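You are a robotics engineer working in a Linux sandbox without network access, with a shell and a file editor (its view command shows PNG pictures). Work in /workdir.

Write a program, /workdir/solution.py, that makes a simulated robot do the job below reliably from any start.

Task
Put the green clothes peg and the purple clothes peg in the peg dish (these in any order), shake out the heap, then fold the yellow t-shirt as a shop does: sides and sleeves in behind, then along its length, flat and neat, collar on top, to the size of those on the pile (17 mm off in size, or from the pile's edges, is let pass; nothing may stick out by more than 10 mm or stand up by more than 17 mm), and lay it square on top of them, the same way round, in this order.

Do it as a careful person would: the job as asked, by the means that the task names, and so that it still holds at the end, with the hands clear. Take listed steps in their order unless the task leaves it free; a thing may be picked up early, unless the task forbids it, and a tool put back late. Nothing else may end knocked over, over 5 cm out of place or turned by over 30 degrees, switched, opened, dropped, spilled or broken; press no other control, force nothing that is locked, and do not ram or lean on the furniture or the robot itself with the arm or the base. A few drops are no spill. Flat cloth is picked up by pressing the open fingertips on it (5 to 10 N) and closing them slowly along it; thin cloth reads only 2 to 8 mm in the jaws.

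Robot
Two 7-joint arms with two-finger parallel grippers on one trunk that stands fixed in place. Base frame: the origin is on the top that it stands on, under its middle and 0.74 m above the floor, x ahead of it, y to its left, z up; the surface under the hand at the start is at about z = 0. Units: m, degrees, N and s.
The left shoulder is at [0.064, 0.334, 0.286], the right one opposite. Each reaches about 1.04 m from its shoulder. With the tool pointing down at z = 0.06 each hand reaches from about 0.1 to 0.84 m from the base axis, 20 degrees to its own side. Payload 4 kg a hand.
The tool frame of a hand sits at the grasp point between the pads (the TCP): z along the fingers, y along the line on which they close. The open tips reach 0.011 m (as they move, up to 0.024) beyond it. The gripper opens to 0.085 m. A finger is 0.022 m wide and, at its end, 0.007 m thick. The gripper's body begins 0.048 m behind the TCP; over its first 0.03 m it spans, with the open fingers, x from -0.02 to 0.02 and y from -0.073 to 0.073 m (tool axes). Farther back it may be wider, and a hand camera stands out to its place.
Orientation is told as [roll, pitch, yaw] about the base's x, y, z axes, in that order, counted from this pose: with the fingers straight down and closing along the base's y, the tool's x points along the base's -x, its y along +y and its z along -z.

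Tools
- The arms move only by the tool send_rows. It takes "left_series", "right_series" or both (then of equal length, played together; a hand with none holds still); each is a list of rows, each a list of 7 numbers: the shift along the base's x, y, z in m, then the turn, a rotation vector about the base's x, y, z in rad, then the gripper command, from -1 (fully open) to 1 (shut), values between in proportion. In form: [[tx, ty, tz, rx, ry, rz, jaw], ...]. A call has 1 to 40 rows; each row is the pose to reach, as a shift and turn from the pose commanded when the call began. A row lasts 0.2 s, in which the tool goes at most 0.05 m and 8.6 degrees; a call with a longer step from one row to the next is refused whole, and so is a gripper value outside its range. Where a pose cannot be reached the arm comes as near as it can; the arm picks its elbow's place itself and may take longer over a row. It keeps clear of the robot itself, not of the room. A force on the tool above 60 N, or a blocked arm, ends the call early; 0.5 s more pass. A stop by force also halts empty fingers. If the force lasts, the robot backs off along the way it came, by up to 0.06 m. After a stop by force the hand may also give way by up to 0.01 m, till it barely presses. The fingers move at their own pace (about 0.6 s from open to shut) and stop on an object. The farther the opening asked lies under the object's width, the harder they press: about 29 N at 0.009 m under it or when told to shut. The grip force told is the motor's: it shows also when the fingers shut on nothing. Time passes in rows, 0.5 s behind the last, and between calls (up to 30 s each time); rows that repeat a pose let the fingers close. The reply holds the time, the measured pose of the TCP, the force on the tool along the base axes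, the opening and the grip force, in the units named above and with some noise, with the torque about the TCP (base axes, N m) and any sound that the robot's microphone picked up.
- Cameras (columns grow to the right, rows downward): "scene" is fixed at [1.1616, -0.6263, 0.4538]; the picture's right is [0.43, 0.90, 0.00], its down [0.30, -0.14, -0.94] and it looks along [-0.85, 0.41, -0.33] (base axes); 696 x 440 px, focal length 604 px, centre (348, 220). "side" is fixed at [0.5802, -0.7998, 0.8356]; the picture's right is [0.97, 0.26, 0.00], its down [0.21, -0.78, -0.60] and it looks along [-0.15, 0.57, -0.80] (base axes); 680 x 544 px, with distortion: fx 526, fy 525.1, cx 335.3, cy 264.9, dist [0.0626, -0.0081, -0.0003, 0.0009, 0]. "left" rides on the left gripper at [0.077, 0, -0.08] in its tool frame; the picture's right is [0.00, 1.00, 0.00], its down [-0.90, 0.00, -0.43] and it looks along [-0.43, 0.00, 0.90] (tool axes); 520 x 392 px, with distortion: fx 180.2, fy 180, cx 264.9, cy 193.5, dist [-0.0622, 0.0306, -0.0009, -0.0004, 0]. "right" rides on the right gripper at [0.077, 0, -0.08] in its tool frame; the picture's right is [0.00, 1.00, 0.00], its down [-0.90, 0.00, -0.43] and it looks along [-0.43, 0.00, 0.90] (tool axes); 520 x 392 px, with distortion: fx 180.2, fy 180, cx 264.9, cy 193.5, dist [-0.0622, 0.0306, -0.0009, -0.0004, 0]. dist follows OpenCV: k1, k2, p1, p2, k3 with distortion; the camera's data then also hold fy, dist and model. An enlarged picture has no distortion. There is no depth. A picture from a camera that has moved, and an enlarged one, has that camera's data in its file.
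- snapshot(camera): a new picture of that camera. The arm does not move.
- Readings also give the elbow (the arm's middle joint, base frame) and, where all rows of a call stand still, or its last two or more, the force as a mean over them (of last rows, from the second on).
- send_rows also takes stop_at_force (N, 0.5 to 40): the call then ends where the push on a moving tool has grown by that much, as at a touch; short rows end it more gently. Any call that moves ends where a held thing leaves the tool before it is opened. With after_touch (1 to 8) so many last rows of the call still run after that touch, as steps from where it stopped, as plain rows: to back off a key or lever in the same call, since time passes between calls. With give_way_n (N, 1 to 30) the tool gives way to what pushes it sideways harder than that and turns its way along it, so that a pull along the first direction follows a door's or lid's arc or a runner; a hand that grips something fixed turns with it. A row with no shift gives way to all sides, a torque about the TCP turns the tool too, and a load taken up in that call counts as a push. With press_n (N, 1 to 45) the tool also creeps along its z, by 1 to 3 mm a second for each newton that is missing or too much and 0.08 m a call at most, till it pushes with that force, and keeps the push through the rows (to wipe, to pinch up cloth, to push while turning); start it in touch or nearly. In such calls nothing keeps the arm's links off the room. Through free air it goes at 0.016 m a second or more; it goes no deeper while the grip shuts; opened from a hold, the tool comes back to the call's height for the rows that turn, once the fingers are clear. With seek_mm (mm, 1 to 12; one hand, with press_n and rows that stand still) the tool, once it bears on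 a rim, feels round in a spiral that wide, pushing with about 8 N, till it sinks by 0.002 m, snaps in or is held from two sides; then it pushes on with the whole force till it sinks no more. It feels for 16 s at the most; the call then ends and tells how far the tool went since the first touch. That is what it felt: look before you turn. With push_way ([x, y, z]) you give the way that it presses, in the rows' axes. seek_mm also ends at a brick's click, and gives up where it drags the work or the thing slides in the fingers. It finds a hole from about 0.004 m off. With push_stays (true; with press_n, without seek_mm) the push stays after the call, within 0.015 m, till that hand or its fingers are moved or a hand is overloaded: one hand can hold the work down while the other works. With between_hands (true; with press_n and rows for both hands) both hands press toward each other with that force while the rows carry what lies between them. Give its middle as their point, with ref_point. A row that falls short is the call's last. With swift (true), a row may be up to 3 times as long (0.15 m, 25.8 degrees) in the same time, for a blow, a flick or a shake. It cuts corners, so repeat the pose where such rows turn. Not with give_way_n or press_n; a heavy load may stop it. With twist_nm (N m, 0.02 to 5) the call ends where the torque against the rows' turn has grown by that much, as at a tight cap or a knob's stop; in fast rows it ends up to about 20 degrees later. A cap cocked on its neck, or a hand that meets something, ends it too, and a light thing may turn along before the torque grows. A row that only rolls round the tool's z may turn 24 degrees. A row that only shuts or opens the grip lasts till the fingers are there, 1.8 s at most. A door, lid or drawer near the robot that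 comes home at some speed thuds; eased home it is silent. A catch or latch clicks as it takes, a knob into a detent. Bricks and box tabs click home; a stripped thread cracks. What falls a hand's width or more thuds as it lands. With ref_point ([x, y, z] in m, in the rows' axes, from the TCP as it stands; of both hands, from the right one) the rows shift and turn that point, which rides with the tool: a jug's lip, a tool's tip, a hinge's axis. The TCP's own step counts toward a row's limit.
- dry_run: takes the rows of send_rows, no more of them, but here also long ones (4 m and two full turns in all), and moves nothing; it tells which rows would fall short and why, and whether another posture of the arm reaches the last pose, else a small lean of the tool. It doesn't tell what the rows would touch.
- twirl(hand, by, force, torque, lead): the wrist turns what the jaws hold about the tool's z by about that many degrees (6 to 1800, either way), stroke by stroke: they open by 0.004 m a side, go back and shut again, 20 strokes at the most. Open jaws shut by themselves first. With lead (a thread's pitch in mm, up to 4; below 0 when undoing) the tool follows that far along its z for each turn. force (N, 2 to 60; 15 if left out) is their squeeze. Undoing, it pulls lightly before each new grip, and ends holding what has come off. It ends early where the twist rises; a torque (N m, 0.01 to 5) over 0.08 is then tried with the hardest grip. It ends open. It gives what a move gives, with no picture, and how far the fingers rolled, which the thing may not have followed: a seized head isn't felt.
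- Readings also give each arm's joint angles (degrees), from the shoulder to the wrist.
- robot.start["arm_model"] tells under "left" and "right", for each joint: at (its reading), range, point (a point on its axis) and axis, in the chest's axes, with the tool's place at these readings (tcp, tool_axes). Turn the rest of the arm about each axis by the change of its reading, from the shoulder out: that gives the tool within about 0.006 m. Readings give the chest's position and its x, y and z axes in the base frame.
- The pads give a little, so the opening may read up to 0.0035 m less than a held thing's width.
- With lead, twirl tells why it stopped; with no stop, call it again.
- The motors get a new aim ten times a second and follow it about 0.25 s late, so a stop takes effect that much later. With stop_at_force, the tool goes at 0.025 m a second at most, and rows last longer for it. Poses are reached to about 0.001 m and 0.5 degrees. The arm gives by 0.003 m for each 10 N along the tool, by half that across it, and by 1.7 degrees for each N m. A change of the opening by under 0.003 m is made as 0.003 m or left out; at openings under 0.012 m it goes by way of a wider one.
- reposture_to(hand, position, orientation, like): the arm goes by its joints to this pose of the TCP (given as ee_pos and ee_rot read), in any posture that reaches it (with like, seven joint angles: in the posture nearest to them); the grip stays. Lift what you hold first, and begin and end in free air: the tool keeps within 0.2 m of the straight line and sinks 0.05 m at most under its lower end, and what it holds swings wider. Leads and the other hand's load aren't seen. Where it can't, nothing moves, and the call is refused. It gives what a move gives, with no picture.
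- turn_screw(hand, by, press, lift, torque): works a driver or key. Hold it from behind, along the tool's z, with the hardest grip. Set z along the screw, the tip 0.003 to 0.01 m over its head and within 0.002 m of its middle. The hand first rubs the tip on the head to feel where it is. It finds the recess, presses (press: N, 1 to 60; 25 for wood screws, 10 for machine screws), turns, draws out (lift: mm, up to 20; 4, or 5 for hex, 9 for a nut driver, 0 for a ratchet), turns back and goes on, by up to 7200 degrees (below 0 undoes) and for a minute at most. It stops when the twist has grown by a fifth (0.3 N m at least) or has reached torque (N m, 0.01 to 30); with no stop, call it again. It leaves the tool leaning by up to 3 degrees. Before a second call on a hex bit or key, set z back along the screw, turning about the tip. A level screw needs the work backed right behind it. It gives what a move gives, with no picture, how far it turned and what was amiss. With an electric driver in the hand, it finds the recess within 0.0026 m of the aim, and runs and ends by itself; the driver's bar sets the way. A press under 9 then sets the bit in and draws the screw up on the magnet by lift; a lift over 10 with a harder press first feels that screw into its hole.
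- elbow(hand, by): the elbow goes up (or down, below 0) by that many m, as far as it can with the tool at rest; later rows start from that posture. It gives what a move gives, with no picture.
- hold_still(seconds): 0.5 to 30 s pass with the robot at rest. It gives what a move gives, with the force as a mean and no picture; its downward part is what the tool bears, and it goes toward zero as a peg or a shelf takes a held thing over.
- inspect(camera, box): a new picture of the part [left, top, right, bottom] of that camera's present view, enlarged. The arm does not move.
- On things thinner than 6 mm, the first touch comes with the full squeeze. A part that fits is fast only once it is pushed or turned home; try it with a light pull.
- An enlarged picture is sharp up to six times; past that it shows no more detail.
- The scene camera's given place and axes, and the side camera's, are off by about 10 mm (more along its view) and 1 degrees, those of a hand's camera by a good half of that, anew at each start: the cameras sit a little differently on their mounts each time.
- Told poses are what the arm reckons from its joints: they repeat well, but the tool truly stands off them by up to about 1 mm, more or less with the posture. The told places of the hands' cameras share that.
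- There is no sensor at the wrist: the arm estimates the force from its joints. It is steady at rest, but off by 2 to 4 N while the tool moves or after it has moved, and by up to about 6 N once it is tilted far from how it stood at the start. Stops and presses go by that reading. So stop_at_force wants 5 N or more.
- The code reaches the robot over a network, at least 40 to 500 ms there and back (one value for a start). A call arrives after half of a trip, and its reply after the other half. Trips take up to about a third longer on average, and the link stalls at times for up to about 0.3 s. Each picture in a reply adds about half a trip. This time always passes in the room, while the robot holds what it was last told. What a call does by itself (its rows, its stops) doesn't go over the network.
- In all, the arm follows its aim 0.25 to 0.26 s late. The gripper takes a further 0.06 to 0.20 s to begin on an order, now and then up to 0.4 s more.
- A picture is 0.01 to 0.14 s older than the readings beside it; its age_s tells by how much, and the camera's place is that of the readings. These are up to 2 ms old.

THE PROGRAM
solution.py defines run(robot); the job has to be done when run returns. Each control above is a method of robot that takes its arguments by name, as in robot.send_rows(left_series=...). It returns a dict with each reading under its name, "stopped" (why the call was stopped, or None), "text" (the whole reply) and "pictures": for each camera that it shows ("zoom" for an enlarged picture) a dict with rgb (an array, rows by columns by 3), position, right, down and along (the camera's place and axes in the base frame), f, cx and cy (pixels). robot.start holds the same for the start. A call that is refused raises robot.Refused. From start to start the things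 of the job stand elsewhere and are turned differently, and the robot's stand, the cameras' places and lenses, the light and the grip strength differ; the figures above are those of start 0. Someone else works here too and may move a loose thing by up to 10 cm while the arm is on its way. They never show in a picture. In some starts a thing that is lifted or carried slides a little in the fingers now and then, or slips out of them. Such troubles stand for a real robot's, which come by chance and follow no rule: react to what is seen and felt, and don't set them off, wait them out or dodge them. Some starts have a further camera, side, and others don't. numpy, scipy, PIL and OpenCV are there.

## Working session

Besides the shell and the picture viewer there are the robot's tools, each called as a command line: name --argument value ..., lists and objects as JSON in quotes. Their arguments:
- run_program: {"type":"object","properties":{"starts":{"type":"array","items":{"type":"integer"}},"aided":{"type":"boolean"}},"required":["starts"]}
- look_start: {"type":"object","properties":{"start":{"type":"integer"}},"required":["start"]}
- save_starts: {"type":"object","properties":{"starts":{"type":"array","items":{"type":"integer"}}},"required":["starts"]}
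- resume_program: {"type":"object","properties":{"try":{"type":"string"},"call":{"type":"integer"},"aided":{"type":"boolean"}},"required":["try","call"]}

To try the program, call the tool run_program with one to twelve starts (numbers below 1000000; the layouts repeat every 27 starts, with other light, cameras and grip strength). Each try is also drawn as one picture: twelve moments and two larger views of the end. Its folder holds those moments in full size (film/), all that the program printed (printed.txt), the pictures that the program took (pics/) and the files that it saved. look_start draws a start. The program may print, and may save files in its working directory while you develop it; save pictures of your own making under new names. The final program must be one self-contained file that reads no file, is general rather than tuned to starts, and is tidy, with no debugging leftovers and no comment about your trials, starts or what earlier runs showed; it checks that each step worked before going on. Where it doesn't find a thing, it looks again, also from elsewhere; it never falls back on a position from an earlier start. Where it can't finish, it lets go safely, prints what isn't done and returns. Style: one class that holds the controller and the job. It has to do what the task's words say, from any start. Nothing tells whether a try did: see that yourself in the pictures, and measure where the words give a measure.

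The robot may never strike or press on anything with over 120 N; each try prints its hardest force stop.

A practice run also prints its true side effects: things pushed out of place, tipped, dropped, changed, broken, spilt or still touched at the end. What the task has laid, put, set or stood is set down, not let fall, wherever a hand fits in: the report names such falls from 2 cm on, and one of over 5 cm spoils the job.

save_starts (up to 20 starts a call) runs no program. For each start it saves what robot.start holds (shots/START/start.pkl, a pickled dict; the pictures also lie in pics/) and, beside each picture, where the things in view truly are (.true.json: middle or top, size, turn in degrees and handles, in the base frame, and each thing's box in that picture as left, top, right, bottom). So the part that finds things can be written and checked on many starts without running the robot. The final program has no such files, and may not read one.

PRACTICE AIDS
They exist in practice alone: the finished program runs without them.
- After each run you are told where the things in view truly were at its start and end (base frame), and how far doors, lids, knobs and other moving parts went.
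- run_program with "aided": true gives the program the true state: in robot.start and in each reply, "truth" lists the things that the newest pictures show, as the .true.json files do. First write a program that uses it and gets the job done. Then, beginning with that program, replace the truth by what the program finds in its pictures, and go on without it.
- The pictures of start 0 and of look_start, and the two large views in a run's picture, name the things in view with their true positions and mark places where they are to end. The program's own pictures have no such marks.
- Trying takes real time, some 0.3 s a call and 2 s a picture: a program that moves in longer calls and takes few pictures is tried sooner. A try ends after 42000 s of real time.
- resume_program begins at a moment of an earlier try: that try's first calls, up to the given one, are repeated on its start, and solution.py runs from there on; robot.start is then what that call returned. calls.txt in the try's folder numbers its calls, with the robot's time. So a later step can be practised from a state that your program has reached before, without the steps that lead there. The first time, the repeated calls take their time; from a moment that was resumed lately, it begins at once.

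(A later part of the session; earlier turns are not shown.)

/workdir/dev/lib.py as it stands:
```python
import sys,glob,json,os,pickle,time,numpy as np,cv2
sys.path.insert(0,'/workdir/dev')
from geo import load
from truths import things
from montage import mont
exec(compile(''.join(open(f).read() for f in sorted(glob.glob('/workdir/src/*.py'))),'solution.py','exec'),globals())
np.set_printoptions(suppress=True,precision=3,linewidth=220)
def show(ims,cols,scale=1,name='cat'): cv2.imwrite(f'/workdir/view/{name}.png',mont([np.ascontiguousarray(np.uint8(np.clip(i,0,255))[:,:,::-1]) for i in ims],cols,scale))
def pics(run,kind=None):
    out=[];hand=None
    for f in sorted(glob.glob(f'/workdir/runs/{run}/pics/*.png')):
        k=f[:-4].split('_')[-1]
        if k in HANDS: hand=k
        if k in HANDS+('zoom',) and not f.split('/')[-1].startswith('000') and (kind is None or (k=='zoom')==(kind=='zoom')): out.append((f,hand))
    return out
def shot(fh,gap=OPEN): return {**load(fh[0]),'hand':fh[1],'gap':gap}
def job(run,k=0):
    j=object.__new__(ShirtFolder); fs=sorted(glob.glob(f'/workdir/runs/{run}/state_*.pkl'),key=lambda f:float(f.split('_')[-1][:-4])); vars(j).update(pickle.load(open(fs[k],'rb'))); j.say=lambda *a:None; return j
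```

```bash
cd /workdir && sed -n 421,720p solution.py
```

```text
    white = blur(np.log(colour.min(2) + 0.05), 0.7)
    weight = np.float32(seen & ~ndimage.binary_dilation(tinted(colour, 'green') | tinted(colour, 'purple'), iterations=2))
    spread = np.linspace(-0.36, 0.36, 24)[:, None]
    sides = [(normal * DISH / 2 + spread * normal[::-1] * DISH, normal) for normal in np.array([[1, 0], [-1, 0], [0, 1], [0, -1]])]
    bands = np.array([[edge + normal * out for out in (-0.002, 0.003, -0.01)] for edge, normal in sides])

    def clearness(frames):
        axes = np.stack([toward(frames[:, 2] - 90).T, toward(frames[:, 2]).T], 1)
        spots = np.float32((frames[:, None, :2] + bands.reshape(-1, 2) @ axes - cells[0, 0]) * 1000)
        value, known = (cv2.remap(image, spots, None, cv2.INTER_LINEAR).reshape(-1, *bands.shape[:3]) for image in (white, weight))
        known = known[:, :, 0] * known[:, :, 1]
        outside, inside = (((value[:, :, 0] - value[:, :, k]) * known).sum(-1) / (known.sum(-1) + 1) for k in (1, 2))
        rough = (np.abs(np.diff(value[:, :, 0])) * known[..., 1:] * known[..., :-1]).mean(-1)
        return (np.minimum(outside - rough, 0.2) * 5 + 0.03 * outside + 0.2 * np.minimum(inside, 0.1)).mean(1)

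    if guess is None:
        pale = cv2.erode(np.where(weight > 0, white, 9).astype('f4'), disc(12)) > np.percentile(white[seen], 90) - 1.3
        places = np.vstack([cells[0, 0], cells[::3, ::3][(pale & seen)[::3, ::3]]])
        tries = np.vstack([np.c_[places, np.full(len(places), angle)] for angle in range(0, 180, 5)])
        scores = np.concatenate([clearness(part) for part in np.array_split(tries, len(tries) // 5000 + 1)])
        guess = tries[np.argsort(-scores)[:20], None]
    tries = guess + np.array([*itertools.product(*[np.arange(-3, 4) / 1000] * 2, range(-3, 4))])
    scores = clearness(tries.reshape(-1, 3))
    return tries.reshape(-1, 3)[scores.argmax()], scores.max()


def find_peg(colour, cells, name, allowed):
    """Frame (y along it) and points of the peg of this colour, or None."""
    labels, count = ndimage.label(closed(opened(tinted(colour, name) & allowed, 1), 3))
    for label in 1 + np.argsort(-np.bincount(labels.ravel())[1:]):
        points = cells[labels == label]
        frame, size = tight_box(points)
        if 0.05 < size[1] < 0.095 and 0.007 < size[0] < 0.035:
            frame[2] = heading(np.linalg.eigh(np.cov(points.T))[1][:, 1])
            return moved(frame, np.mean(np.percentile(inner(frame, points)[:, 0], (5, 95)))), points
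    return None


# ---------------------------------------------------------------- the things

BOARD_TOP, PILE_TOP, DISH_FLOOR, DISH_RIM = 0.012, 0.054, 0.004, 0.030
BOARD, PILE, DISH = (0.24, 0.36), (0.189, 0.229), (0.08, 0.11)
BOARD_UNDER_PILE = (-0.002, -0.049, -1.4)       # the board's frame in that of the pile on its end
PEGS = ('green', 'purple')
FEET = np.array([[0, 0], [0.06, 0.33], [0.06, -0.33]])      # where the robot stands on the counter


def mirrored(half):
    return np.vstack([half, np.array(half)[::-1] * [-1, 1]])


def along(polygon, step):
    """Points about `step` apart along a line of points."""
    run = np.r_[0, np.cumsum(np.linalg.norm(np.diff(polygon, axis=0), axis=1))]
    return np.transpose([np.interp(np.arange(0, run[-1], step), run, values) for values in np.transpose(polygon)])


# The edge of the shirt lying flat, from the middle of its hem, and of the shirt drawn out by its cuffs.
SHIRT = along(mirrored([(0, 0), (0.155, 0), (0.16, 0.255), (0.20, 0.255), (0.245, 0.325), (0.135, 0.40), (0.05, 0.44), (0, 0.43)]), 0.01)
DRAPED = along(mirrored([(0, -0.035), (0.235, -0.035), (0.235, 0.02), (0.17, 0.07), (0.17, 0.31), (0, 0.31)]), 0.01)
HEM, LENGTH = 0.31, 0.44
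CREASE, WAIST = 0.088, 0.226    # the sides are folded in at x = -CREASE and CREASE, the hem is folded up at y = WAIST
PACKET = along(mirrored([(0, WAIST), (0.092, WAIST), (0.092, LENGTH), (0, LENGTH)]), 0.01)
THICK = 0.031                   # where the folded shirt is thicker than this, it is patted down
# Where the open hand is put to pat the folded shirt down on its most layered parts, from its middle.
LAYERED = (-0.064, 0), (-0.064, -0.048), (0, -0.048), (0.064, -0.048), (0.064, 0), (0, 0)
INSET, DEEP = 0.024, 0.044      # how much a pinch gathers from an edge of the cloth, and from the fold of the packet


def folded_in(*sides):
    """The shirt's edge when these sides (-1 left, 1 right) are folded in."""
    return np.clip(SHIRT, (-CREASE if -1 in sides else -1, 0), (CREASE if 1 in sides else 1, 1))


# A step of the work, in the shirt's frame: the shirt's edge, the two grips (x, y, heading into the cloth),
# a point of the crease if it is a fold, the planner's cost for it where it is easy, and, if the shirt is drawn
# out on the counter, how far apart the hands are, how far it hangs down from them and how high they lift it.
Step = namedtuple('Step', 'edge grips crease usual hang', defaults=[None])
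DRAPE = Step(DRAPED, [(0.145, 0.27, 180), (-0.145, 0.27, 180)], None, 0, (0.468, 0.30, 0.42))
LAY = Step(SHIRT * [1, 1.07], [(-0.141, INSET, 0), (0.141, INSET, 0)], None, 0.3, (HEM - 0.024, LENGTH - INSET, 0.47))
DOUBLE = Step(folded_in(-1, 1), [(-0.073, 0.022, 0), (0.073, 0.022, 0)], (0, WAIST), 0.4)
STACK = Step(PACKET, [(-0.062, WAIST + DEEP, 0), (0.062, WAIST + DEEP, 0)], None, 1.5)


def steps_from(first):
    """The steps from the flat shirt to the pile when this side is folded in first."""
    return [Step(edge, [(side * 0.135, 0.014, side * 90), (side * 0.213, 0.313, side * 90)], (side * CREASE, 0), 0.1)
            for side, edge in ((first, SHIRT), (-first, folded_in(first)))] + [DOUBLE, STACK]


# ---------------------------------------------------------------- the shirt's outline


def outline_of(mask, cells):
    """Points 2 mm apart round a patch, anticlockwise."""
    contour = max(cv2.findContours(np.uint8(mask), cv2.RETR_EXTERNAL, cv2.CHAIN_APPROX_NONE)[0], key=len)[:, 0]
    points = along(ndimage.gaussian_filter1d(cells[contour[:, 1], contour[:, 0]], 1.5, axis=0, mode='wrap'), 0.002)
    return points if cv2.contourArea(np.float32(points), True) > 0 else points[::-1]


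def depth_in(polygon, points):
    """How far points lie inside a polygon; below 0 outside."""
    polygon = np.float32(polygon * 1000)
    return np.array([cv2.pointPolygonTest(polygon, (x * 1000, y * 1000), True) for x, y in points]) / 1000


def corners_of(outline, reach=16):
    """Indices of an outline's convex corners, and its inner angle everywhere."""
    angle = (heading((np.roll(outline, reach, 0) - outline).T) - heading((np.roll(outline, -reach, 0) - outline).T)) % 360
    return np.flatnonzero((angle == ndimage.minimum_filter1d(angle, 2 * reach + 1, mode='wrap')) & (angle < 140)), angle


def seam_strength(edge, colour, cells):
    """How clearly a dark line of stitches runs a finger's width inside a stretch of outline."""
    inward = toward(heading((edge[10:] - edge[:-10]).T) + 90).T
    spots = edge[5:-5, None] + inward[:, None] * np.arange(0.003, 0.028, 0.001)[:, None]
    shade = cv2.remap(np.float32(np.log(colour[..., :2].mean(2) + 0.05)), np.float32((spots - cells[0, 0]) * 1000), None, cv2.INTER_LINEAR)
    shade = ndimage.uniform_filter1d(shade, 15, axis=0)
    return np.median((np.minimum(shade[:, :-8], shade[:, 8:]) - shade[:, 4:-4]).max(1))


def find_hem(outline, colour, cells):
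    """The stretch of outline between two corners that is as long, straight and stitched as the hem, or None."""
    corners, angle = corners_of(outline)
    best = 1.3, None
    for i, j in itertools.permutations(corners, 2):
        edge = np.roll(outline, -i, 0)[:(j - i) % len(outline) + 1]
        length, span = 0.002 * len(edge), np.linalg.norm(edge[-1] - edge[0])
        if span > 0.18 and length < HEM + 0.07:
            cost = (abs(length - HEM - 0.004) / 0.03 + (length - span) / 0.05 + (abs(angle[i] - 90) + abs(angle[j] - 90)) / 80
                    + max(1.2 - 20 * seam_strength(edge, colour, cells), 0))
            best = min(best, (cost, edge), key=lambda found: found[0])
    return best[1]


def fit_edges(outline, start, points):
    """The frame near `start` in which points lie best on an outline."""
    def placed(values):
        return moved(start, *(values - 1) * [0.1, 0.1, 30])
    return placed(least_squares(lambda values: depth_in(outline, outer(placed(values), points)), np.ones(3),
                                loss='cauchy', f_scale=0.004, diff_step=0.004).x)


def fit_shirt(outline):
    """The frame in which the flat shirt fits an outline best."""
    tries = [moved(np.array([*outline.mean(0), angle]), *-SHIRT.mean(0)) for angle in range(0, 360, 10)]
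    return fit_edges(outline, min(tries, key=lambda frame: np.abs(depth_in(outline, outer(frame, SHIRT))).mean()), body_of(SHIRT))


def body_of(edge):
    return edge[np.abs(edge[:, 0]) < 0.165]


def sides_of(outline, frame, low, high):
    """x of an outline's left and right side at levels from low to high."""
    x, y = inner(frame, outline).T
    return np.array([np.percentile(x[np.abs(y - level) < 0.006], (0, 100)) for level in np.linspace(low, high, 12)
                     if y.min() < level < y.max()])


def edges_off(frame, outline):
    """How far the worst of an outline's four extremes lies from the edge of a pile in this frame."""
    points = inner(frame, outline)
    return np.abs(np.array([-points.min(0), points.max(0)]) - np.divide(PILE, 2)).max()


def stretch_between(outline, a, b):
    """The outline from its corner nearest a to its corner nearest b."""
    corners = corners_of(outline)[0]
    i, j = (corners[np.linalg.norm(outline[corners] - point, axis=1).argmin()] for point in (a, b))
    return np.roll(outline, -i, 0)[:(j - i) % len(outline) + 1]


def edge_grip(outline, point, inward, inset=INSET):
    """The frame `inset` inside the outline's edge, on the line through a point; its y axis points into the cloth."""
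    frame = np.array([*point[:2], inward])
    x, y = inner(frame, outline).T
    near = (np.abs(x) < 0.004) & (np.abs(y) < 0.05)
    return moved(frame, 0, (y[near].min() if near.any() else 0) + inset)


def hem_grips(outline, hem):
    """Grips on the hem's left and right corner, as seen looking into the cloth."""
    return [edge_grip(outline, hem[k], heading(b - a) + 90) for k, a, b in ((7, hem[4], hem[30]), (-8, hem[-31], hem[-5]))]


def tip_grips(outline, rank=0, held=()):
    """Grips on two corners of the outline that lie far apart and were not just held, the one farther from the robot first."""
    def merit(pair):
        return np.linalg.norm(pair[0] - pair[1]) - 0.15 * sum(any(np.linalg.norm(point - place) < 0.09 for place in held) for point in pair)

    corners = outline[corners_of(outline, 8)[0]]
    pairs = sorted(itertools.combinations(corners if len(corners) > 1 else outline[::20], 2), key=merit, reverse=True)
    a, b = sorted(pairs[rank % len(pairs)], key=lambda point: -np.linalg.norm(point))
    grips = []
    for tip, other in (a, b), (b, a):
        close = outline[np.linalg.norm(outline - tip, axis=1) < 0.03]
        grips.append(edge_grip(outline, close.mean(0), heading(other - tip), INSET + 0.004))
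    return grips


# ---------------------------------------------------------------- ways of the fingertips with cloth


def pair_track(grips, middle, turn, span, z):
    """Poses for two hands that took these grips, with the line between them turned, moved and `span` long."""
    line = toward(heading(grips[1][:2] - grips[0][:2]) + turn)
    return [pose(middle + line * side * span / 2, z, grip[2] + turn) for side, grip in zip((-1, 1), grips)]


def lay_tracks(grips, site, span, drop, height):
    """Lifts cloth by two grips and draws it out down the y axis of a site, the first grip on the left."""
    middle, gap = (grips[0][:2] + grips[1][:2]) / 2, np.linalg.norm(grips[1][:2] - grips[0][:2])
    turn = wrap(site[2] - 90 - heading(grips[1][:2] - grips[0][:2]))
    top = outer(site, (0, drop + 0.04))
    steps = [(middle + (top - middle) * k, turn * k, gap, z) for k, z in ((0, 0), (0.1, 0.5 * height), (0.5, height), (1, height))]
    steps += [(outer(site, (0, y)), turn, span, z)
              for y, z in ((drop + 0.04, height), (drop + 0.04, drop + 0.03), (0.6 * drop, 0.57 * drop), (0.04, 0.025), (0, 0.005), (-0.035, 0.005))]
    return list(zip(*[pair_track(grips, *step) for step in steps]))


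def fold_tracks(grips, crease):
    """Carries each grip over in an arc to its mirror image in the crease through a point."""
    tracks = []
    for grip in grips:
        reach = 2 * inner(grip, crease)[1]
        z, rise = np.interp(reach, [0.15, 0.22], [0.009, 0.016]), np.interp(reach, [0.3, 0.4], [0.375, 0.31]) * reach
        tracks.append([pose(outer(grip, (0, reach * k)), z * max(k, 0) + rise * up, grip[2], 0, -toward(grip[2]) * lean)
                       for k, up, lean in ((-0.02 / reach, 0, 0), (0.17, 0.72, 0), (0.5, 1, 0), (0.85, 0.62, 10), (1, 0, 15))])
    return tracks


def side_grips(outline, shirt, side):
    """Grips on the hem corner and on the cuff of one side (-1 left, 1 right) of a shirt that lies flat."""
    x, y = inner(shirt, outline).T
    corner, cuff = (side * x - y).argmax(), (side * x - np.maximum(0.24 - y, 0) + 0.1 * y).argmax()
    return [edge_grip(outline, outer(shirt, (x[k], y[k] + shift)), shirt[2] + side * 90, inset)
            for k, shift, inset in ((corner, 0.014, 0.02), (cuff, -0.012, INSET))]


def end_grips(outline, shirt, step, inset):
    """The grips of a step on the end away from the collar."""
    y = inner(shirt, outline)[:, 1].min()
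    return [edge_grip(outline, outer(shirt, (grip[0], y)), shirt[2], inset) for grip in step.grips]


def hang_tracks(grips, goal, turn):
    """Lifts the folded shirt by its fold till it hangs, turns it, and lays it down the other way up, collar first.

    The middle between the grips ends at `goal`.
    """
    start = np.mean(grips, 0)
    end = np.array([*goal, start[2] + turn])
    lifted, over = moved(start, 0, 0.13), moved(end, 0, -0.175)
    steps = [(moved(start, 0, -0.01), 0, 0), (moved(start, 0, 0.045), 0.1, 0), (lifted, 0.21, 0)]
    steps += [(lifted + (over - lifted) * k, 0.285, 0) for k in np.linspace(0.2, 1, 2 + int(abs(turn) / 25))]
    steps += [(moved(end, 0, -y), PILE_TOP + z, lean) for y, z, lean in
              ((0.163, 0.19, 0), (0.121, 0.166, 5), (0.066, 0.128, 12), (0.025, 0.071, 20), (0.005, 0.029, 25), (0, 0.008, 25))]
    return [[pose(outer(frame, inner(start, grip[:2])), z, frame[2], 0, -toward(frame[2]) * lean) for frame, z, lean in steps]
            for grip in grips]


def set_back(path):
    """The path with the fingertips set back against their lean, since cloth leaves them the way they point."""
    def offset(p, first):
        across, first_across = p[3:5] @ toward(p[5]), first[3:5] @ toward(first[5])
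        twist = (across - first_across) * np.interp(p[2], [0.06, 0.2], [0.00013, 0.00033])
        return 0.0003 * (p[3:5] - across * toward(p[5])) + twist * toward(p[5])

    return path[:1] + [{hand: changed(p, xy=p[:2] - offset(p, path[0][hand])) for hand, p in poses.items()} for poses in path[1:]]


def slide_frames(edge, frame, goal):
    """Frames through which the shirt passes when it is moved straight to a goal and turned about its middle."""
    middle = edge.mean(0)
    a, b = moved(frame, *middle), moved(goal, *middle)
    return [moved(a + (b - a) * k, *-middle) for k in np.linspace(0, 1, 3 + int(abs(b[2] - a[2]) / 20))]


def slide_tracks(edge, frames, floor=0.0):
    """Presses on the shirt and takes it through these frames: the packet under one open hand, else under two shut ones."""
    spots, z, gap = ([PACKET.mean(0)], 0.004, OPEN) if edge is PACKET else ([(0, 0.07), (0, 0.31)], 0.0005, 0)
    return [[pose(outer(frame, spot), floor + z, frame[2] + 90, gap) for frame in frames] for spot in spots]

# ---------------------------------------------------------------- the controller and the job

TRANSIT = 0.14      # fingertip height at which a hand passes over everything
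SLIDE = 1.2         # the effort from which the shirt is rather slid to a better place


class ShirtFolder:
    """Drives the two arms and does the job."""

    def __init__(self, robot):
        self.robot, self.reading, self.still = robot, robot.start, False
        self.at = {}                                # the pose last commanded, by hand
        self.fix, self.grey = {}, {}                # by hand: its camera's correction and the counter's colour in it
        self.counter = self.counter_size = self.board = self.pile = self.dish = None
        self.places = {}                            # where the shirt, the pile and the pegs were last seen
        self.sites, self.drapes = [], []            # costs and frames of places to fold the shirt, and to first lay it out
```

```bash
cd /workdir && cat src/e_job.py src/y_dev.py src/z_run.py; sed -n 226,250p src/f_cloth.py
```

```text
# ---------------------------------------------------------------- the controller and the job

TRANSIT = 0.14      # fingertip height at which a hand passes over everything
SLIDE = 1.2         # the effort from which the shirt is rather slid to a better place


class ShirtFolder:
    """Drives the two arms and does the job."""

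    def __init__(self, robot):
        self.robot, self.reading, self.still = robot, robot.start, False
        self.at = {}                                # the pose last commanded, by hand
        self.fix, self.grey = {}, {}                # by hand: its camera's correction and the counter's colour in it
        self.counter = self.counter_size = self.board = self.pile = self.dish = None
        self.places = {}                            # where the shirt, the pile and the pegs were last seen
        self.sites, self.drapes = [], []            # costs and frames of places to fold the shirt, and to first lay it out
        self.shaken = False
        for hand in HANDS:
            self.sync(hand, OPEN)
        self.dev_start()  # DEV

    # ------------------------------------------------------------ moving

    def sync(self, hand, gap):
        """Takes the measured pose for the commanded one."""
        turn = Rotation.from_euler('xyz', self.reading[hand + '_ee_rot'], degrees=True)
        fingers = turn.apply([0, 0, -1])
        lean = unit(fingers[:2]) * np.degrees(np.arccos(min(-fingers[2], 1)))
        p = np.array([*(self.reading[hand + '_ee_pos'] + fingers * tip_reach(gap)), *lean, 0, gap])
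        p[5] = (turn_of(p).inv() * turn).as_rotvec(degrees=True)[2]
        p[5] += wrap(roll_of(hand, p)) - roll_of(hand, p)
        self.at[hand] = p

    def home(self):
        """Brings each arm to rest with its elbow up and its wrist untwisted."""
        todo = list(HANDS)
        for hand in HANDS * 2:
            if hand in todo:
                p, side = REST[hand], 1 if hand == 'left' else -1
                joints = [-side * heading(p[:2] - SHOULDER[hand][:2]), 15, 0, 90, 0, 75, -side * roll_of(hand, p)]
                try:
                    self.reading = self.robot.reposture_to(hand=hand, position=tcp_of(p).tolist(), like=np.array(joints).tolist(),
                                                           orientation=[0, 0, float(wrap(p[5]))])
                except self.robot.Refused:
                    continue
                self.sync(hand, self.reading[hand + '_finger_gap'])
                todo.remove(hand)
        if todo:
            raise RuntimeError('an arm cannot be brought to rest')

    def raise_elbows(self, hands):
        """Swings up each elbow that has sunk to one side."""
        for hand in hands:
            sunk = arm_model(hand, self.at[hand][None])[1][0, ELBOW, 2] - self.reading[hand + '_elbow'][2]
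            self.say('elbow', hand, sunk)  # DEV
            if sunk > 0.015:
                try:
                    self.reading = self.robot.elbow(hand=hand, by=float(sunk))
                    self.say_move([hand], False, 0)  # DEV
                except self.robot.Refused:
                    self.say('REFUSED elbow')  # DEV
                    continue

    def rest(self, seconds):
        self.reading, self.still = self.robot.hold_still(seconds=seconds), True

    def rows(self, poses):
        return {hand + '_series': [[*(tcp_of(p[hand]) - tcp_of(self.at[hand])).tolist(),
                                    *(turn_of(p[hand]) * turn_of(self.at[hand]).inv()).as_rotvec().tolist(),
                                    float(np.clip(1 - 2 * p[hand][6] / OPEN, -1, 1))] for p in poses] for hand in poses[0]}

    def move(self, path, step=0.044, rows=16, persist=0, **how):
        """Follows a path, at most `step` a row and `rows` a call. False if it was cut short.

        With `persist` it takes the path up again so many times, unless the hands have met something.
        """
        hands = [hand for hand in HANDS if any(hand in poses for poses in path)]
        full = [{hand: self.at[hand] for hand in hands}]
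        for poses in path:
            full.append({**full[-1], **poses})
        pace, self.still = 3 if how.get('swift') else 1, False
        dense = between(full, step * pace, 8 * pace)[1:]
        for part in np.array_split(np.arange(len(dense)), -(-len(dense) // rows)):
            try:
                self.reading = self.robot.send_rows(**self.rows([dense[k] for k in part]), **how)
                short = bool(self.reading['stopped']) or 'out of reach' in self.reading['text']
            except self.robot.Refused as refusal:
                self.say('REFUSED', refusal)  # DEV
                self.reading, short = self.robot.hold_still(seconds=0.5), True
            self.at.update({hand: dense[part[-1]][hand].copy() for hand in hands})
            short |= any(np.linalg.norm(tcp_of(self.at[hand]) - self.reading[hand + '_ee_pos']) > 0.015 for hand in hands)
            self.say_move(hands, short, len(part))  # DEV
            if short:
                for hand in hands:
                    self.sync(hand, self.at[hand][6])
                reached = min(part, key=lambda k: sum(np.linalg.norm(dense[k][hand][:3] - self.at[hand][:3]) for hand in hands))
                if persist and reached + 1 < len(dense) and not re.search('force|block', self.reading['stopped'] or ''):
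                    self.raise_elbows(hands)
                    self.move(dense[reached + 1:], step, rows, persist - 1, **how)
                return False
        return True

    def shifted(self, hands, shift=(0, 0, 0), **new):
        return {hand: changed(self.at[hand], shift, **new) for hand in hands}

    def parked(self, path):
        """A pose for the hand that has no part in a path, well clear of it."""
        busy, = path[0]
        idle, dense = HANDS[busy == 'left'], between([{busy: self.at[busy]}] + path, 0.08, 30)
        spots = np.array([changed(self.at[idle], z=max(self.at[idle][2], 0.25)), REST[idle], ASIDE[idle]])
        swept = arm_model(busy, np.array([poses[busy] for poses in dense]))[1].reshape(-1, 4) + [0, 0, 0, 0.06]
        lack, balls = arm_model(idle, spots)
        return {idle: spots[(lack + overlap(balls, swept) + [0, 0.001, 0.002]).argmin()]}

    def go(self, goal):
        """Takes both hands through free air to their goals."""
        for _ in range(2):
            now, end = (ease({h: changed(p, z=max(p[2], TRANSIT)) for h, p in poses.items()})[1] for poses in (self.at, goal))
            clear = {hand: changed(p, xy=ASIDE[hand][:2], z=0.25, lean=(0, 0)) for hand, p in now.items()}
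            ways = [[], [REST], [clear], [clear, REST]]
            for hand in HANDS:
                ways += [[{**now, hand: end[hand]}], [{**now, hand: clear[hand]}, {**end, hand: ASIDE[hand]}]]
            way = min(ways, key=lambda via: np.linalg.norm(strain([now, *via, end])) + 0.003 * len(via))
            if self.move([now, *way, end, goal], rows=40):
                return True
            self.move([{hand: changed(p, z=max(p[2], TRANSIT)) for hand, p in self.at.items()}])
            self.home()
        return False

    def approach(self, path, above, gap):
        """Brings the hands over the start of a path."""
        goal = ease({hand: changed(p, -above * tool_axes(p)[:, 2], gap=gap) for hand, p in path[0].items()})[1]
        return self.go(goal if len(goal) > 1 else {**goal, **self.parked(path)})

    # ------------------------------------------------------------ looking

    def picture(self, hand, cells=None, z=0.0):
        """A picture from a hand at rest; with the cells of a map, enlarged on what it can see of them."""
        if not self.still:
            self.rest(0.5)
        picture = self.robot.snapshot(camera=hand)['pictures'][hand]
        if cells is not None:
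            place, axes = camera_of(picture, self.fix[hand])
            spots = cells[::20, ::20].reshape(-1, 2)
            rays = (np.c_[spots, np.full(len(spots), z)] - place) @ axes.T
            pixels = picture['f'] * rays[:, :2] / np.maximum(rays[:, 2:], 0.02) + [picture['cx'], picture['cy']]
            low, high = (np.clip(edge, [70, 0], [450, 256]) for edge in (pixels.min(0), pixels.max(0)))
            if (high - low).min() > 20:
                picture = self.robot.inspect(camera=hand, box=[int(v) for v in (*low, *high)])['pictures']['zoom']
        return {**picture, 'hand': hand, 'gap': self.reading[hand + '_finger_gap']}

    def view(self, picture, cells, z):
        colour, seen = top_view(picture, self.fix[picture['hand']], cells, z)
        return colour / self.grey[picture['hand']], seen

    def look(self, centre, half, z=0.0):
        """A picture from above of everything within `half` of a place."""
        point, found = np.array([*centre[:2], z]), []
        for hand in HANDS:
            poses, cost, balls = viewpoints(hand, point, np.clip(half / 0.56, 0.24, 0.56))
            cost += np.abs(poses[:, 5] - self.at[hand][5]) / 3000 + np.linalg.norm(poses[:, :2] - self.at[hand][:2], axis=1) / 20
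            found.append((cost.min(), {hand: poses[cost.argmin()]}))
        goal = min(found, key=lambda option: option[0])[1]
        (hand, p), = goal.items()
        self.go({**goal, **self.parked([goal, {hand: changed(p, z=p[2] / 2)}])})
        return self.picture(hand, raster(centre, half, 0.002), z)

    def on_counter(self, points, margin=0.0):
        return box_distance(self.counter, self.counter_size, points) < -margin

    def survey(self):
        """Looks over the whole counter: calibrates the cameras and notes roughly where the things are."""
        self.say('survey')  # DEV
        shots, cells = [], raster((0.35, 0), 0.85, 0.002)
        stops = [((0.36, 0.28), 0.40, 180, (0, 12)), ((0.42, 0.24), 0.44, 270, (0, 0)), ((0.54, 0.24), 0.44, 270, (26, 0)),
                 ((0.38, 0.20), 0.40, 360, (0, 0)), ((0.34, 0.22), 0.22, 230, (0, 0)), ((0.42, 0.32), 0.42, 300, (10, 16))]
        for count, (xy, z, closing, lean) in enumerate(stops * 2, 1):
            flip = np.array([1, -1])
            self.go(ease({'left': pose(xy, z, closing, OPEN, lean),
                          'right': pose(xy * flip, z, 540 - closing, OPEN, lean * flip)})[1])
            shots = shots[-10:] + [(hand, self.picture(hand)) for hand in HANDS]
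            if count % len(stops) == 0:
                self.fix, matches, error = calibrate(shots)
                self.say('calibrated', matches, error, self.fix)  # DEV
                if matches > 150 and error < 0.001:
                    break
        else:
            raise RuntimeError('the cameras cannot be calibrated')
        views = [top_view(picture, self.fix[hand], cells, 0) for hand, picture in shots]
        self.counter, self.counter_size, bare = find_counter(views, cells)
        for hand in HANDS:
            self.grey[hand] = np.median(np.vstack([colour[seen & bare] for (colour, seen), shot in zip(views, shots)
                                                   if shot[0] == hand]), 0)
        self.places = {}
        for name, z in ('yellow', 0.02), ('blue', PILE_TOP), ('green', 0.025), ('purple', 0.025):
            votes = sum(blur(tinted(self.view(picture, cells, z)[0], name), 2) for _, picture in shots)
            votes *= self.on_counter(cells, -0.1)
            if votes.max() > 0.8:
                patches = ndimage.label(votes > 0.45 * votes.max())[0]
                self.places[name] = cells[patches == patches.flat[votes.argmax()]].mean(0)
        if 'yellow' in self.places:     # the counter goes on behind the shirt
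            for half in 0.2, 0.3:
                picture = self.look(self.places['yellow'], half)
                views.append(top_view(picture, self.fix[picture['hand']], cells, 0))
            self.counter, self.counter_size, _ = find_counter(views, cells)
        self.say('counter', self.counter, self.counter_size, self.places, self.grey)  # DEV

    def find(self, name, half, z, measure):
        """Looks at the thing of this colour until `measure` makes something of the picture, surveying anew if need be."""
        for attempt in range(4):
            if attempt == 2 or name not in self.places:
                self.survey()
            if name in self.places:
                found = measure(self.look(self.places[name], half + 0.1 * (attempt % 2), z))
                if found is not None:
                    return found
        raise RuntimeError(f'the {name} thing is not to be found')

    def measure_pile(self, picture):
        """Notes the frames of the pile and of its board."""
        cells = raster(self.places['blue'], 0.36, 0.001)
        colour, seen = self.view(picture, cells, PILE_TOP - 0.012)
        blue = largest(opened(tinted(colour, 'blue') & self.on_counter(cells, -0.08), 2))
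        if blue.sum() < 5000:
            return None
        self.places['blue'] = cells[blue].mean(0)
        if blue.sum() < 30000 or (ndimage.binary_dilation(blue, iterations=3) & ~seen).any():
            return None
        self.pile = find_pile(cells[blue])
        self.board = moved(self.pile, *BOARD_UNDER_PILE)
        self.say('pile', self.pile, 'board', self.board)  # DEV
        return self.pile

    # ------------------------------------------------------------ the pegs

    def floor_at(self, point):
        return BOARD_TOP if box_distance(self.board, BOARD, point[:2]) < 0.012 else 0.0

    def in_bounds(self, cells):
        """Where a peg or the dish can be: on the counter, or on the board, which may hide the counter's end."""
        return self.on_counter(cells, -0.03) | (box_distance(self.board, BOARD, cells) < 0.04)

    def dish_in(self, picture, near, half, guess=None):
        cells = raster(near, half, 0.001)
        colour, seen = self.view(picture, cells, BOARD_TOP + DISH_RIM)
        seen &= self.in_bounds(cells)
        frame, score = find_dish(colour, seen, cells, guess) if seen.any() else (None, 0)
        self.say('dish', frame, score)  # DEV
        return frame if score > (0.98 if guess is None else 0.66) else None

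    def peg_in(self, picture, name):
        cells = raster(self.places[name], 0.25, 0.001)
        peg = find_peg(self.view(picture, cells, 0.025)[0], cells, name, self.in_bounds(cells))
        if peg:
            self.places[name] = peg[0][:2]
        return peg

    def find_the_dish(self):
        """Looks for the dish where it was, or else on the board's free end, then from straight above it."""
        half = 0.2 if self.dish is None else 0.14
        for _ in range(6):
            near = self.board[:2] * 2 - self.pile[:2] if self.dish is None else self.dish[:2]
            picture = self.look(near, half, BOARD_TOP + DISH_RIM)
            frame = self.dish_in(picture, near, half)
            if frame is None:
                half = min(half + 0.08, 0.34)
            else:
                self.dish = frame
                if np.linalg.norm(frame[:2] - near) < 0.02 and half < 0.15:
                    return picture
                half = 0.14
        raise RuntimeError('the peg dish is not to be found')

    def peg_grip(self, frame, points, others, margin):
        """Where on a peg, and how wide open, the fingers pass best between it, the other peg and the dish with a margin."""
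        best = -np.inf, None
        for lengthwise, across, gap in itertools.product((0, -0.007, 0.007, -0.014, 0.014), np.arange(-4, 5, 2) / 1000, (0.024, 0.03, 0.036)):
            grip = moved(frame, across, lengthwise)
            room = []
            for side in -1, 1:
                finger = moved(grip, side * (gap / 2 + 0.004))
                room += [box_distance(finger, (0.008, 0.022), np.vstack([points, *others])).min(),
                         box_distance(self.dish, DISH, outer(finger, CORNERS * (0.008, 0.022))).min() - margin]
            score = min(*room, 0.008) - 0.1 * abs(lengthwise) - 0.2 * abs(across)
            if score > best[0]:
                best = score, (grip, gap)
        return best[1]

    def dish_slot(self, name, pegs):
        """The frame in the dish in which a peg is to lie: along it, on the side that the other peg leaves free."""
        inside = [inner(self.dish, pegs[other][0][:2]) for other in pegs if other != name]
        taken = [x for x, y in inside if abs(x) < DISH[0] / 2 and abs(y) < DISH[1] / 2]
        return moved(self.dish, -0.015 * np.copysign(1, taken[0]) if taken else 0.013)

    def put_peg(self, name, pegs, failures):
        """One try at carrying a peg into the dish."""
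        self.say('put', name)  # DEV
        frame, points = pegs[name]
        others = [pegs[other][1] for other in pegs if other != name]
        low, high = self.floor_at(frame) + 0.003, BOARD_TOP + DISH_RIM + 0.012
        slot, options = self.dish_slot(name, pegs), []
        for turn in wrap(2 * (slot[2] - frame[2])) / 2 + np.array([0, -180, 180]):
            cost, path = carry([pose(frame, low, frame[2] + 90), pose(slot, high, frame[2] + 90 + turn)])
            options.append((cost + abs(turn) / 1500, path))
        path = min(options, key=lambda option: option[0])[1]
        (hand, first), = path[0].items()
        last = path[1][hand]
        self.approach([{hand: changed(first, -0.03 * tool_axes(first)[:, 0])}] + path, 0.075, 0.04)
        peg = self.peg_in(self.picture(hand), name)
        if not peg or np.linalg.norm(peg[0][:2] - frame[:2]) > 0.012 or abs(wrap(2 * (peg[0][2] - frame[2]))) > 30:
            return
        grip, gap = self.peg_grip(*peg, others, 0.002 * (1 + failures))
        first = changed(first, xy=grip[:2], yaw=first[5] + wrap(2 * (grip[2] - first[5])) / 2, gap=gap)
        first[2] += np.abs(tool_axes(first)[2, :2]) @ [0.011, 0.012]
        back = -tool_axes(first)[:, 2]
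        if (self.move([{hand: changed(first, back * 0.05)}]) and self.move([{hand: first}], stop_at_force=10)
                and self.move([{hand: changed(first, gap=0)}] * 3) and self.holds_peg(hand)):
            self.move([{hand: changed(first, z=high, gap=0)}], 0.02)
            if not self.lower_peg(hand, last, (grip - peg[0])[:2] @ toward(first[5]), first[2] - self.floor_at(frame)):
                self.move([self.shifted([hand], z=high), {hand: changed(first, z=high, gap=0)}], 0.03)
                self.move([{hand: changed(first, gap=0)}], stop_at_force=8)
        self.move([self.shifted([hand], gap=min(self.reading[hand + '_finger_gap'] + 0.008, gap))] * 3)
        self.move([self.shifted([hand], -0.06 * tool_axes(self.at[hand])[:, 2])], 0.03)

    def holds_peg(self, hand):
        return 0.006 < self.reading[hand + '_finger_gap'] < 0.024

    def lower_peg(self, hand, over, off_centre, height):
        """Looks at the dish once more and sets the held peg down in it. False if the peg is still held above it."""
        self.move([{hand: changed(over, -0.04 * tool_axes(over)[:, 0] * [1, 1, 0] + [0, 0, 0.008])}], 0.03)
        if not self.holds_peg(hand):
            return True
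        if self.dish_in(self.picture(hand), self.dish[:2], 0.1, self.dish) is None:
            return False
        over = changed(over, xy=over[:2] + off_centre * toward(over[5]))
        floor = self.floor_at(self.dish) + DISH_FLOOR + height
        self.move([{hand: over}], 0.03)
        self.move([{hand: changed(over, z=floor + 0.0005)}], stop_at_force=8)
        return self.at[hand][2] < floor + 0.012

    def tidy_pegs(self):
        tried = []
        for _ in range(10):
            picture = self.find_the_dish()
            pegs = {name: self.peg_in(picture, name) if name in self.places else None for name in PEGS}
            for name in PEGS:
                pegs[name] = pegs[name] or self.find(name, 0.14, 0.025, lambda shot: self.peg_in(shot, name))
            loose = [name for name in PEGS if np.percentile(box_distance(self.dish, DISH, pegs[name][1]), 98) > -0.002]
            self.say('pegs', {n: p[0] for n, p in pegs.items()}, loose)  # DEV
            if not loose:
                return
            name = max(loose, key=lambda peg: np.linalg.norm(pegs[peg][0][:2] - self.dish[:2]))
            self.put_peg(name, pegs, tried.count(name))
            tried.append(name)
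        raise RuntimeError('the pegs are not both in the dish')


    def dev_start(self):  # DEV
        import time, os  # DEV
        self.t0, self.log, self.clock = time.time(), open('log.txt', 'w'), time.time  # DEV
        np.set_printoptions(suppress=True, precision=4, linewidth=250, legacy='1.25')  # DEV
        try: self.number = int(os.getcwd().split('start')[-1])  # DEV
        except ValueError: self.number = 0  # DEV
        self.variant = self.number // 27 % 6  # DEV
        self.has_side = 'side' in self.robot.start['pictures']  # DEV
        self.cams = {k: {a: b for a, b in v.items() if a != 'rgb'} for k, v in self.robot.start['pictures'].items() if k in ('side', 'scene')}  # DEV
    def knob(self, name, default):  # DEV
        return KNOBS[name][self.variant] if name in KNOBS else default  # DEV
    def say(self, *words):  # DEV
        print(f"[{self.clock() - self.t0:.0f}s t={self.reading['time']}]", *words, file=self.log, flush=True)  # DEV
    def say_move(self, hands, short, n):  # DEV
        r = self.reading; import inspect  # DEV
        self.say('  ', inspect.stack()[2].function, n, *[f"{h[0]} {np.round(self.at[h], 3).tolist()} F{r[h + '_wrist_force']} g{r[h + '_finger_gap']} J{np.int32(r[h + '_joint angles']).tolist()}" for h in hands], *([ 'SHORT', (r['stopped'] or '')[:160], [r[h + '_ee_pos'] for h in hands], [l[:250] for l in r['text'].split('\n') if 'reach' in l or 'angles' in l]] if short else []))  # DEV
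    def keep(self):  # DEV
        import pickle  # DEV
        pickle.dump({k: v for k, v in vars(self).items() if k not in ('robot', 'reading', 'log', 'clock', 't0', 'drawn', 'last')}, open(f"state_{self.reading['time']:.0f}.pkl", 'wb'))  # DEV
    def dev_shot(self, point, size, names=('side', 'scene')):  # DEV
        for name, c in self.cams.items():  # DEV
            if name not in names: continue  # DEV
            ray = (np.array(point) - c['position']) @ np.array([c['right'], c['down'], c['along']]).T  # DEV
            u, v, h = c['cx'] + c['f'] * ray[0] / ray[2], c['cy'] + c['f'] * ray[1] / ray[2], c['f'] * size / 2 / ray[2]  # DEV
            box = np.clip([u - h, v - 0.8 * h, u + h, v + 0.8 * h], 0, [2 * c['cx'] - 25, 2 * c['cy'] - 25] * 2)  # DEV
            try: r = self.robot.inspect(camera=name, box=[int(k) for k in box])  # DEV
            except self.robot.Refused as e: self.say('no shot', e); continue  # DEV
            cv2.imwrite(f"v_{self.reading['time']:06.1f}_{name}.jpg", r['pictures']['zoom']['rgb'][..., ::-1])  # DEV
            truth = [t for t in r.get('truth') or [] if 'yellow' in str(t.get('name'))]  # DEV
            if name == 'scene': self.say('BLUE', [(t['centre'], t.get('yaw')) for t in r.get('truth') or [] if 'blue' in str(t.get('name'))])  # DEV
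            if truth and name == 'scene': self.say('TRUTH', {k: v for k, v in truth[0].items() if k not in ('name', 'box', 'boxes')})  # DEV
    def dev_view(self, colour, cells, outline):  # DEV
        self.drawn = np.ascontiguousarray(np.uint8(np.clip(colour * 110, 0, 255))[..., ::-1]), cells[0, 0], f"v_{self.reading['time']:06.1f}_a.jpg"; self.outline = outline  # DEV
        cv2.polylines(self.drawn[0], [np.int32((outline - cells[0, 0]) * 1000)], True, (0, 0, 255), 1); cv2.imwrite(self.drawn[2], self.drawn[0][::-1])  # DEV
        self.dev_shot([*self.places['yellow'], 0.03], 0.1 + np.ptp(outline, axis=0).max())  # DEV
    def dev_frame(self, frame, edge):  # DEV
        cv2.polylines(self.drawn[0], [np.int32((outer(frame, edge) - self.drawn[1]) * 1000)], True, (255, 255, 0), 1); cv2.imwrite(self.drawn[2], self.drawn[0][::-1])  # DEV
    def dev_stereo(self, z):  # DEV
        import pickle  # DEV
        hand = self.last['hand']; cells = raster(self.places['yellow'], 0.2 if z > 0.015 else 0.28, 0.002); p = self.at[hand]  # DEV
        way = min((-1, 1), key=lambda k: arm_model(hand, changed(p, k * 0.07 * tool_axes(p)[:, 1])[None])[0][0])  # DEV
        self.move([{hand: changed(p, way * 0.07 * tool_axes(p)[:, 1])}])  # DEV
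        pickle.dump(([self.last, self.picture(hand, cells, z)], self.fix[hand], self.outline, self.pile, z), open(f"stereo_{self.reading['time']:06.1f}.pkl", 'wb'))  # DEV

    # ------------------------------------------------------------ the job

    def fold_shirt(self):
        """Takes the shirt from however it lies to the top of the pile."""
        self.plan_sites()
        outline, shirt = self.spread()
        steps = min((steps_from(first) for first in (-1, 1)), key=lambda steps: self.total_effort(steps[:2], shirt))
        outline, shirt = self.fold_side(steps, outline, shirt)
        outline, shirt = self.fold_side(steps[1:], outline, shirt)
        outline, shirt = self.fold_length(outline, shirt)
        self.stack(outline, shirt)
        self.settle()

    def tidy_shirt(self):
        """Folds the shirt onto the pile, from the beginning again if it gets out of shape."""
        self.find('blue', 0.24, PILE_TOP, self.measure_pile)
        for tries_left in 2, 1, 0:
            try:
                return self.fold_shirt()
            except (RuntimeError, ValueError, IndexError) as trouble:
                self.say('TROUBLE', __import__('traceback').format_exc())  # DEV
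                if not tries_left:
                    raise
                print(f'Beginning the shirt again: {trouble}.')
                self.withdraw()

    def withdraw(self):
        """Sets down whatever a hand still holds and takes both hands clear."""
        for hand in HANDS:
            if self.at[hand][6] < 0.001 and self.holds_cloth([hand]):
                self.move([{hand: self.above(self.at[hand], 0.004)}], stop_at_force=8)
                self.move([self.shifted([hand], gap=0.03)] * 3)
        self.go(REST)

    def run(self):
        todo = ['putting the pegs in the dish', 'folding the shirt onto the pile']
        try:
            self.home()
            self.survey()
            self.find('blue', 0.24, PILE_TOP, self.measure_pile)
            self.keep()  # DEV
            for step in self.tidy_pegs, self.tidy_shirt:
                step()
                todo.pop(0)
        except Exception as trouble:
            self.say('TROUBLE', __import__('traceback').format_exc())  # DEV
            print(f'Not done: {" and ".join(todo)} ({trouble}).')
        self.withdraw()
        print(f'took {self.clock() - self.t0:.0f} s', '.' * 1300)  # DEV


KNOBS = dict()  # DEV


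def run(robot):
    ShirtFolder(robot).run()
            for rough, travel, goal in self.places_for(steps, shirt)[:12]:
                cost = travel + self.total_effort(steps, goal, best[0] - travel)
                if cost < best[0] and travel > 0.08:
                    more, path = self.plan_slide(steps[0].edge, shirt, goal)
                    best = min(best, (cost + more, path, goal), key=lambda found: found[0])
            self.say('slide', best[0], shirt, best[2])  # DEV
            if best[1] is None:
                break
            self.slide(best[1])
            (outline, shirt), failures = self.follow(best[2], steps[0].edge), 0
        return outline, shirt

    # ------------------------------------------------------------ spreading the shirt

    def plan_lay(self, step, grips, shunned):
        """Path, grips and site of the easiest way to draw the shirt out. No path if the grips are hard to reach."""
        if step is LAY:
            options = [(cost, grips, moved(site, 0, INSET)) for cost, site in self.sites]
        else:
            options = [(cost + 2 * swap, grips[::-1] if swap else grips, site) for swap in (0, 1) for cost, site in self.drapes]
        best = 20, None, None, None
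        for cost, grips, site in sorted(options, key=lambda option: option[0]):
            cost += 3 * sum(np.allclose(site, other) for other in shunned)
            if cost < min(best[0], 12):
                more, path = share(lay_tracks(grips, site, *step.hang))
```

```bash
cd /workdir && for r in runs/019_* runs/020_* runs/024_*; do echo "$r put:$(grep -c '\] put ' $r/log.txt) pile:$(grep -c '\] pile ' $r/log.txt) short:$(grep -c SHORT $r/log.txt) refused:$(grep -c REFUSED $r/log.txt) trouble:$(grep -c TROUBLE $r/log.txt) slide:$(grep -c '\] slide ' $r/log.txt) fetch:$(grep -c '\] fetch ' $r/log.txt) spans:$(grep -c '\] span ' $r/log.txt) maxedge:$(grep '\] edge ' $r/log.txt | awk '{print $NF}' | sort -n | tail -1)"; done; grep -A8 "span" runs/024_start101/log.txt | cut -c1-150; sed -n 1,12p runs/024_start101/calls.txt | cut -c1-200; cat dev/ends.py; ls runs/024_start101/pics | tail -8
```

```text
runs/019_start30 put:2 pile:3 short:0 refused:0 trouble:0 slide:1 fetch:0 spans:2 maxedge:3.605551275463989
runs/019_start46 put:2 pile:3 short:1 refused:0 trouble:0 slide:2 fetch:0 spans:2 maxedge:4.0
runs/019_start56 put:2 pile:3 short:0 refused:0 trouble:0 slide:0 fetch:0 spans:2 maxedge:4.0
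runs/019_start69 put:2 pile:3 short:0 refused:0 trouble:0 slide:0 fetch:0 spans:2 maxedge:3.605551275463989
runs/019_start74 put:2 pile:3 short:3 refused:0 trouble:0 slide:2 fetch:0 spans:2 maxedge:4.0
runs/019_start80 put:2 pile:2 short:0 refused:0 trouble:4 slide:0 fetch:0 spans:1 maxedge:2.23606797749979
runs/020_start107 put:2 pile:3 short:0 refused:0 trouble:0 slide:4 fetch:0 spans:2 maxedge:5.656854249492381
runs/020_start33 put:2 pile:3 short:0 refused:0 trouble:0 slide:2 fetch:0 spans:2 maxedge:5.0
runs/020_start41 put:2 pile:3 short:0 refused:0 trouble:0 slide:0 fetch:0 spans:2 maxedge:9.433981132056603
runs/020_start50 put:2 pile:3 short:0 refused:0 trouble:0 slide:1 fetch:0 spans:2 maxedge:3.802775637731995
runs/020_start51 put:2 pile:3 short:0 refused:0 trouble:0 slide:0 fetch:1 spans:2 maxedge:4.47213595499958
runs/020_start75 put:2 pile:3 short:1 refused:0 trouble:0 slide:4 fetch:0 spans:2 maxedge:5.0
runs/024_start101 put:2 pile:3 short:2 refused:0 trouble:0 slide:2 fetch:0 spans:2 maxedge:3.0
runs/024_start172 put:2 pile:3 short:0 refused:0 trouble:0 slide:1 fetch:0 spans:2 maxedge:2.995352392457285
runs/024_start36 put:2 pile:3 short:0 refused:0 trouble:0 slide:3 fetch:0 spans:2 maxedge:5.385164807134504
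runs/024_start58 put:2 pile:3 short:0 refused:0 trouble:0 slide:1 fetch:1 spans:2 maxedge:4.47213595499958
runs/024_start61 put:2 pile:3 short:0 refused:0 trouble:0 slide:2 fetch:0 spans:2 maxedge:4.242640687119285
runs/024_start72 put:2 pile:3 short:0 refused:0 trouble:0 slide:0 fetch:0 spans:2 maxedge:2.8284271247461903
[1632s t=187.7] span 0.48000000000000004
[1674s t=189.2]    draw_out 1 l [0.091, -0.153, 0.42, 4.165, -4.319, 223.962, 0.0] F[1.4, -1.5, -0.3] g0.0021 J[84, 21, -8, 54, 7, 99, -134] r [0.422,
[1751s t=192.4]    draw_out 8 l [0.091, -0.153, 0.42, 4.165, -4.319, 223.962, 0.0] F[0.6, -0.6, 0.5] g0.0021 J[84, 21, -8, 54, 7, 99, -134] r [0.422, 
[1755s t=192.4] BLUE []
[1842s t=195.7]    draw_out 9 l [0.188, -0.056, 0.194, 0.0, 0.0, 223.962, 0.0] F[-0.5, -1.0, 0.0] g0.0021 J[66, 18, -6, 101, 2, 59, -118] r [0.519, -0
[1905s t=198.1]    draw_out 9 l [0.331, 0.087, 0.005, 0.0, 0.0, 223.962, 0.0] F[0.1, -1.9, 1.0] g0.0021 J[39, 35, -3, 122, 4, 22, -90] r [0.662, -0.24
[1957s t=199.9]    release 5 l [0.305, 0.114, 0.004, 0.0, 0.0, 223.962, 0.024] F[1.0, -1.9, -0.1] g0.0241 J[38, 33, -3, 128, 4, 17, -89] r [0.636, -0.
[1991s t=202.1]    release 4 l [0.305, 0.114, 0.084, 0.0, 0.0, 223.962, 0.024] F[0.0, -0.2, 0.6] g0.0241 J[35, 21, -6, 124, 3, 34, -89] r [0.636, -0.2
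[2000s t=205.3]    go 13 l [0.305, 0.114, 0.25, 0.0, 0.0, 223.962, 0.024] F[-0.6, -0.9, -0.4] g0.0241 J[34, 5, -7, 107, 0, 67, -85] r [0.352, -0.215, 
--
[2390s t=239.4] span 0.298
[2405s t=240.2]    draw_out 1 l [0.337, 0.224, 0.47, 8.19, -2.219, 29.837, 0.0] F[0.7, -0.2, 0.1] g0.0018 J[0, -7, -18, 78, -1, 99, 131] r [0.09, 0.08
[2407s t=240.2] BLUE []
[2507s t=243.3]    draw_out 11 l [0.452, 0.025, 0.214, 0.0, 0.0, 29.837, 0.0] F[-0.1, -0.5, 0.3] g0.0018 J[23, 30, -24, 81, 13, 70, 101] r [0.205, -0.
[2651s t=246.1]    draw_out 10 l [0.565, -0.171, 0.005, 2.985, -5.205, 29.837, 0.0] F[-0.6, 0.4, 0.5] g0.0018 J[37, 68, -20, 44, 19, 63, 97] r [0.318,
[2714s t=247.6]    release 5 l [0.584, -0.203, 0.007, 8.19, -2.219, 29.837, 0.024] F[-1.1, 0.2, -0.7] g0.0234 J[43, 72, -16, 32, 22, 68, 95] r [0.335,
[2728s t=249.0]    release 4 l [0.584, -0.203, 0.087, 11.175, -7.424, 29.837, 0.024] F[-0.3, 0.4, -0.8] g0.0234 J[41, 62, -17, 43, 21, 63, 94] r [0.33
[2746s t=254.1]    go 22 l [0.4, 0.3, 0.34, 0.0, 0.0, 180.0, 0.085] F[0.3, -0.8, 0.5] g0.0851 J[14, 3, 10, 94, 0, 81, -4] r [0.29, -0.108, 0.44, 7.196
[2761s t=255.1] BLUE []
1 8.1 s reposture_to
2 13.0 s reposture_to
3 16.4 s send_rows
4 17.5 s hold_still
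5 17.5 s snapshot
6 17.6 s snapshot
7 21.1 s send_rows
8 22.1 s hold_still
9 22.2 s snapshot
10 22.3 s snapshot
11 23.9 s send_rows
12 25.0 s hold_still
"""ends.py glob...: last stereo picture of each run from above in the pile's frame, with pile (cyan) and +17 mm (red)"""
from lib import *
def work(run):
    fs=sorted(glob.glob(run+'/stereo*'))
    if not fs: return None
    pics,fix,outline,pile,z=pickle.load(open(fs[-1],'rb'))
    g=raster((0,0),.16,.0007); cells=outer(pile,g.reshape(-1,2)).reshape(g.shape)
    c,seen=top_view(pics[0],fix,cells,PILE_TOP+.015); im=np.ascontiguousarray(np.uint8(np.clip(c/np.percentile(c,99)*255,0,255)))
    P=lambda q:np.int32((q-g[0,0])/.0007)
    for m,col in((0,(0,255,255)),(.017,(255,0,0))): cv2.polylines(im,[P(CORNERS*(np.array(PILE)+2*m))],True,col,1)
    im=np.ascontiguousarray(im[::-1]); cv2.putText(im,run.split('/')[-1],(3,14),0,.5,(255,255,255),1); return im
if __name__=='__main__':
    show([r for r in map(work,sorted(sum((glob.glob('/workdir/runs/'+a) for a in sys.argv[1:]),[]))) if r is not None],3,1)
352_right.json
352_right.png
353_zoom.json
353_zoom.png
356_right.json
356_right.png
357_zoom.json
357_zoom.png
```

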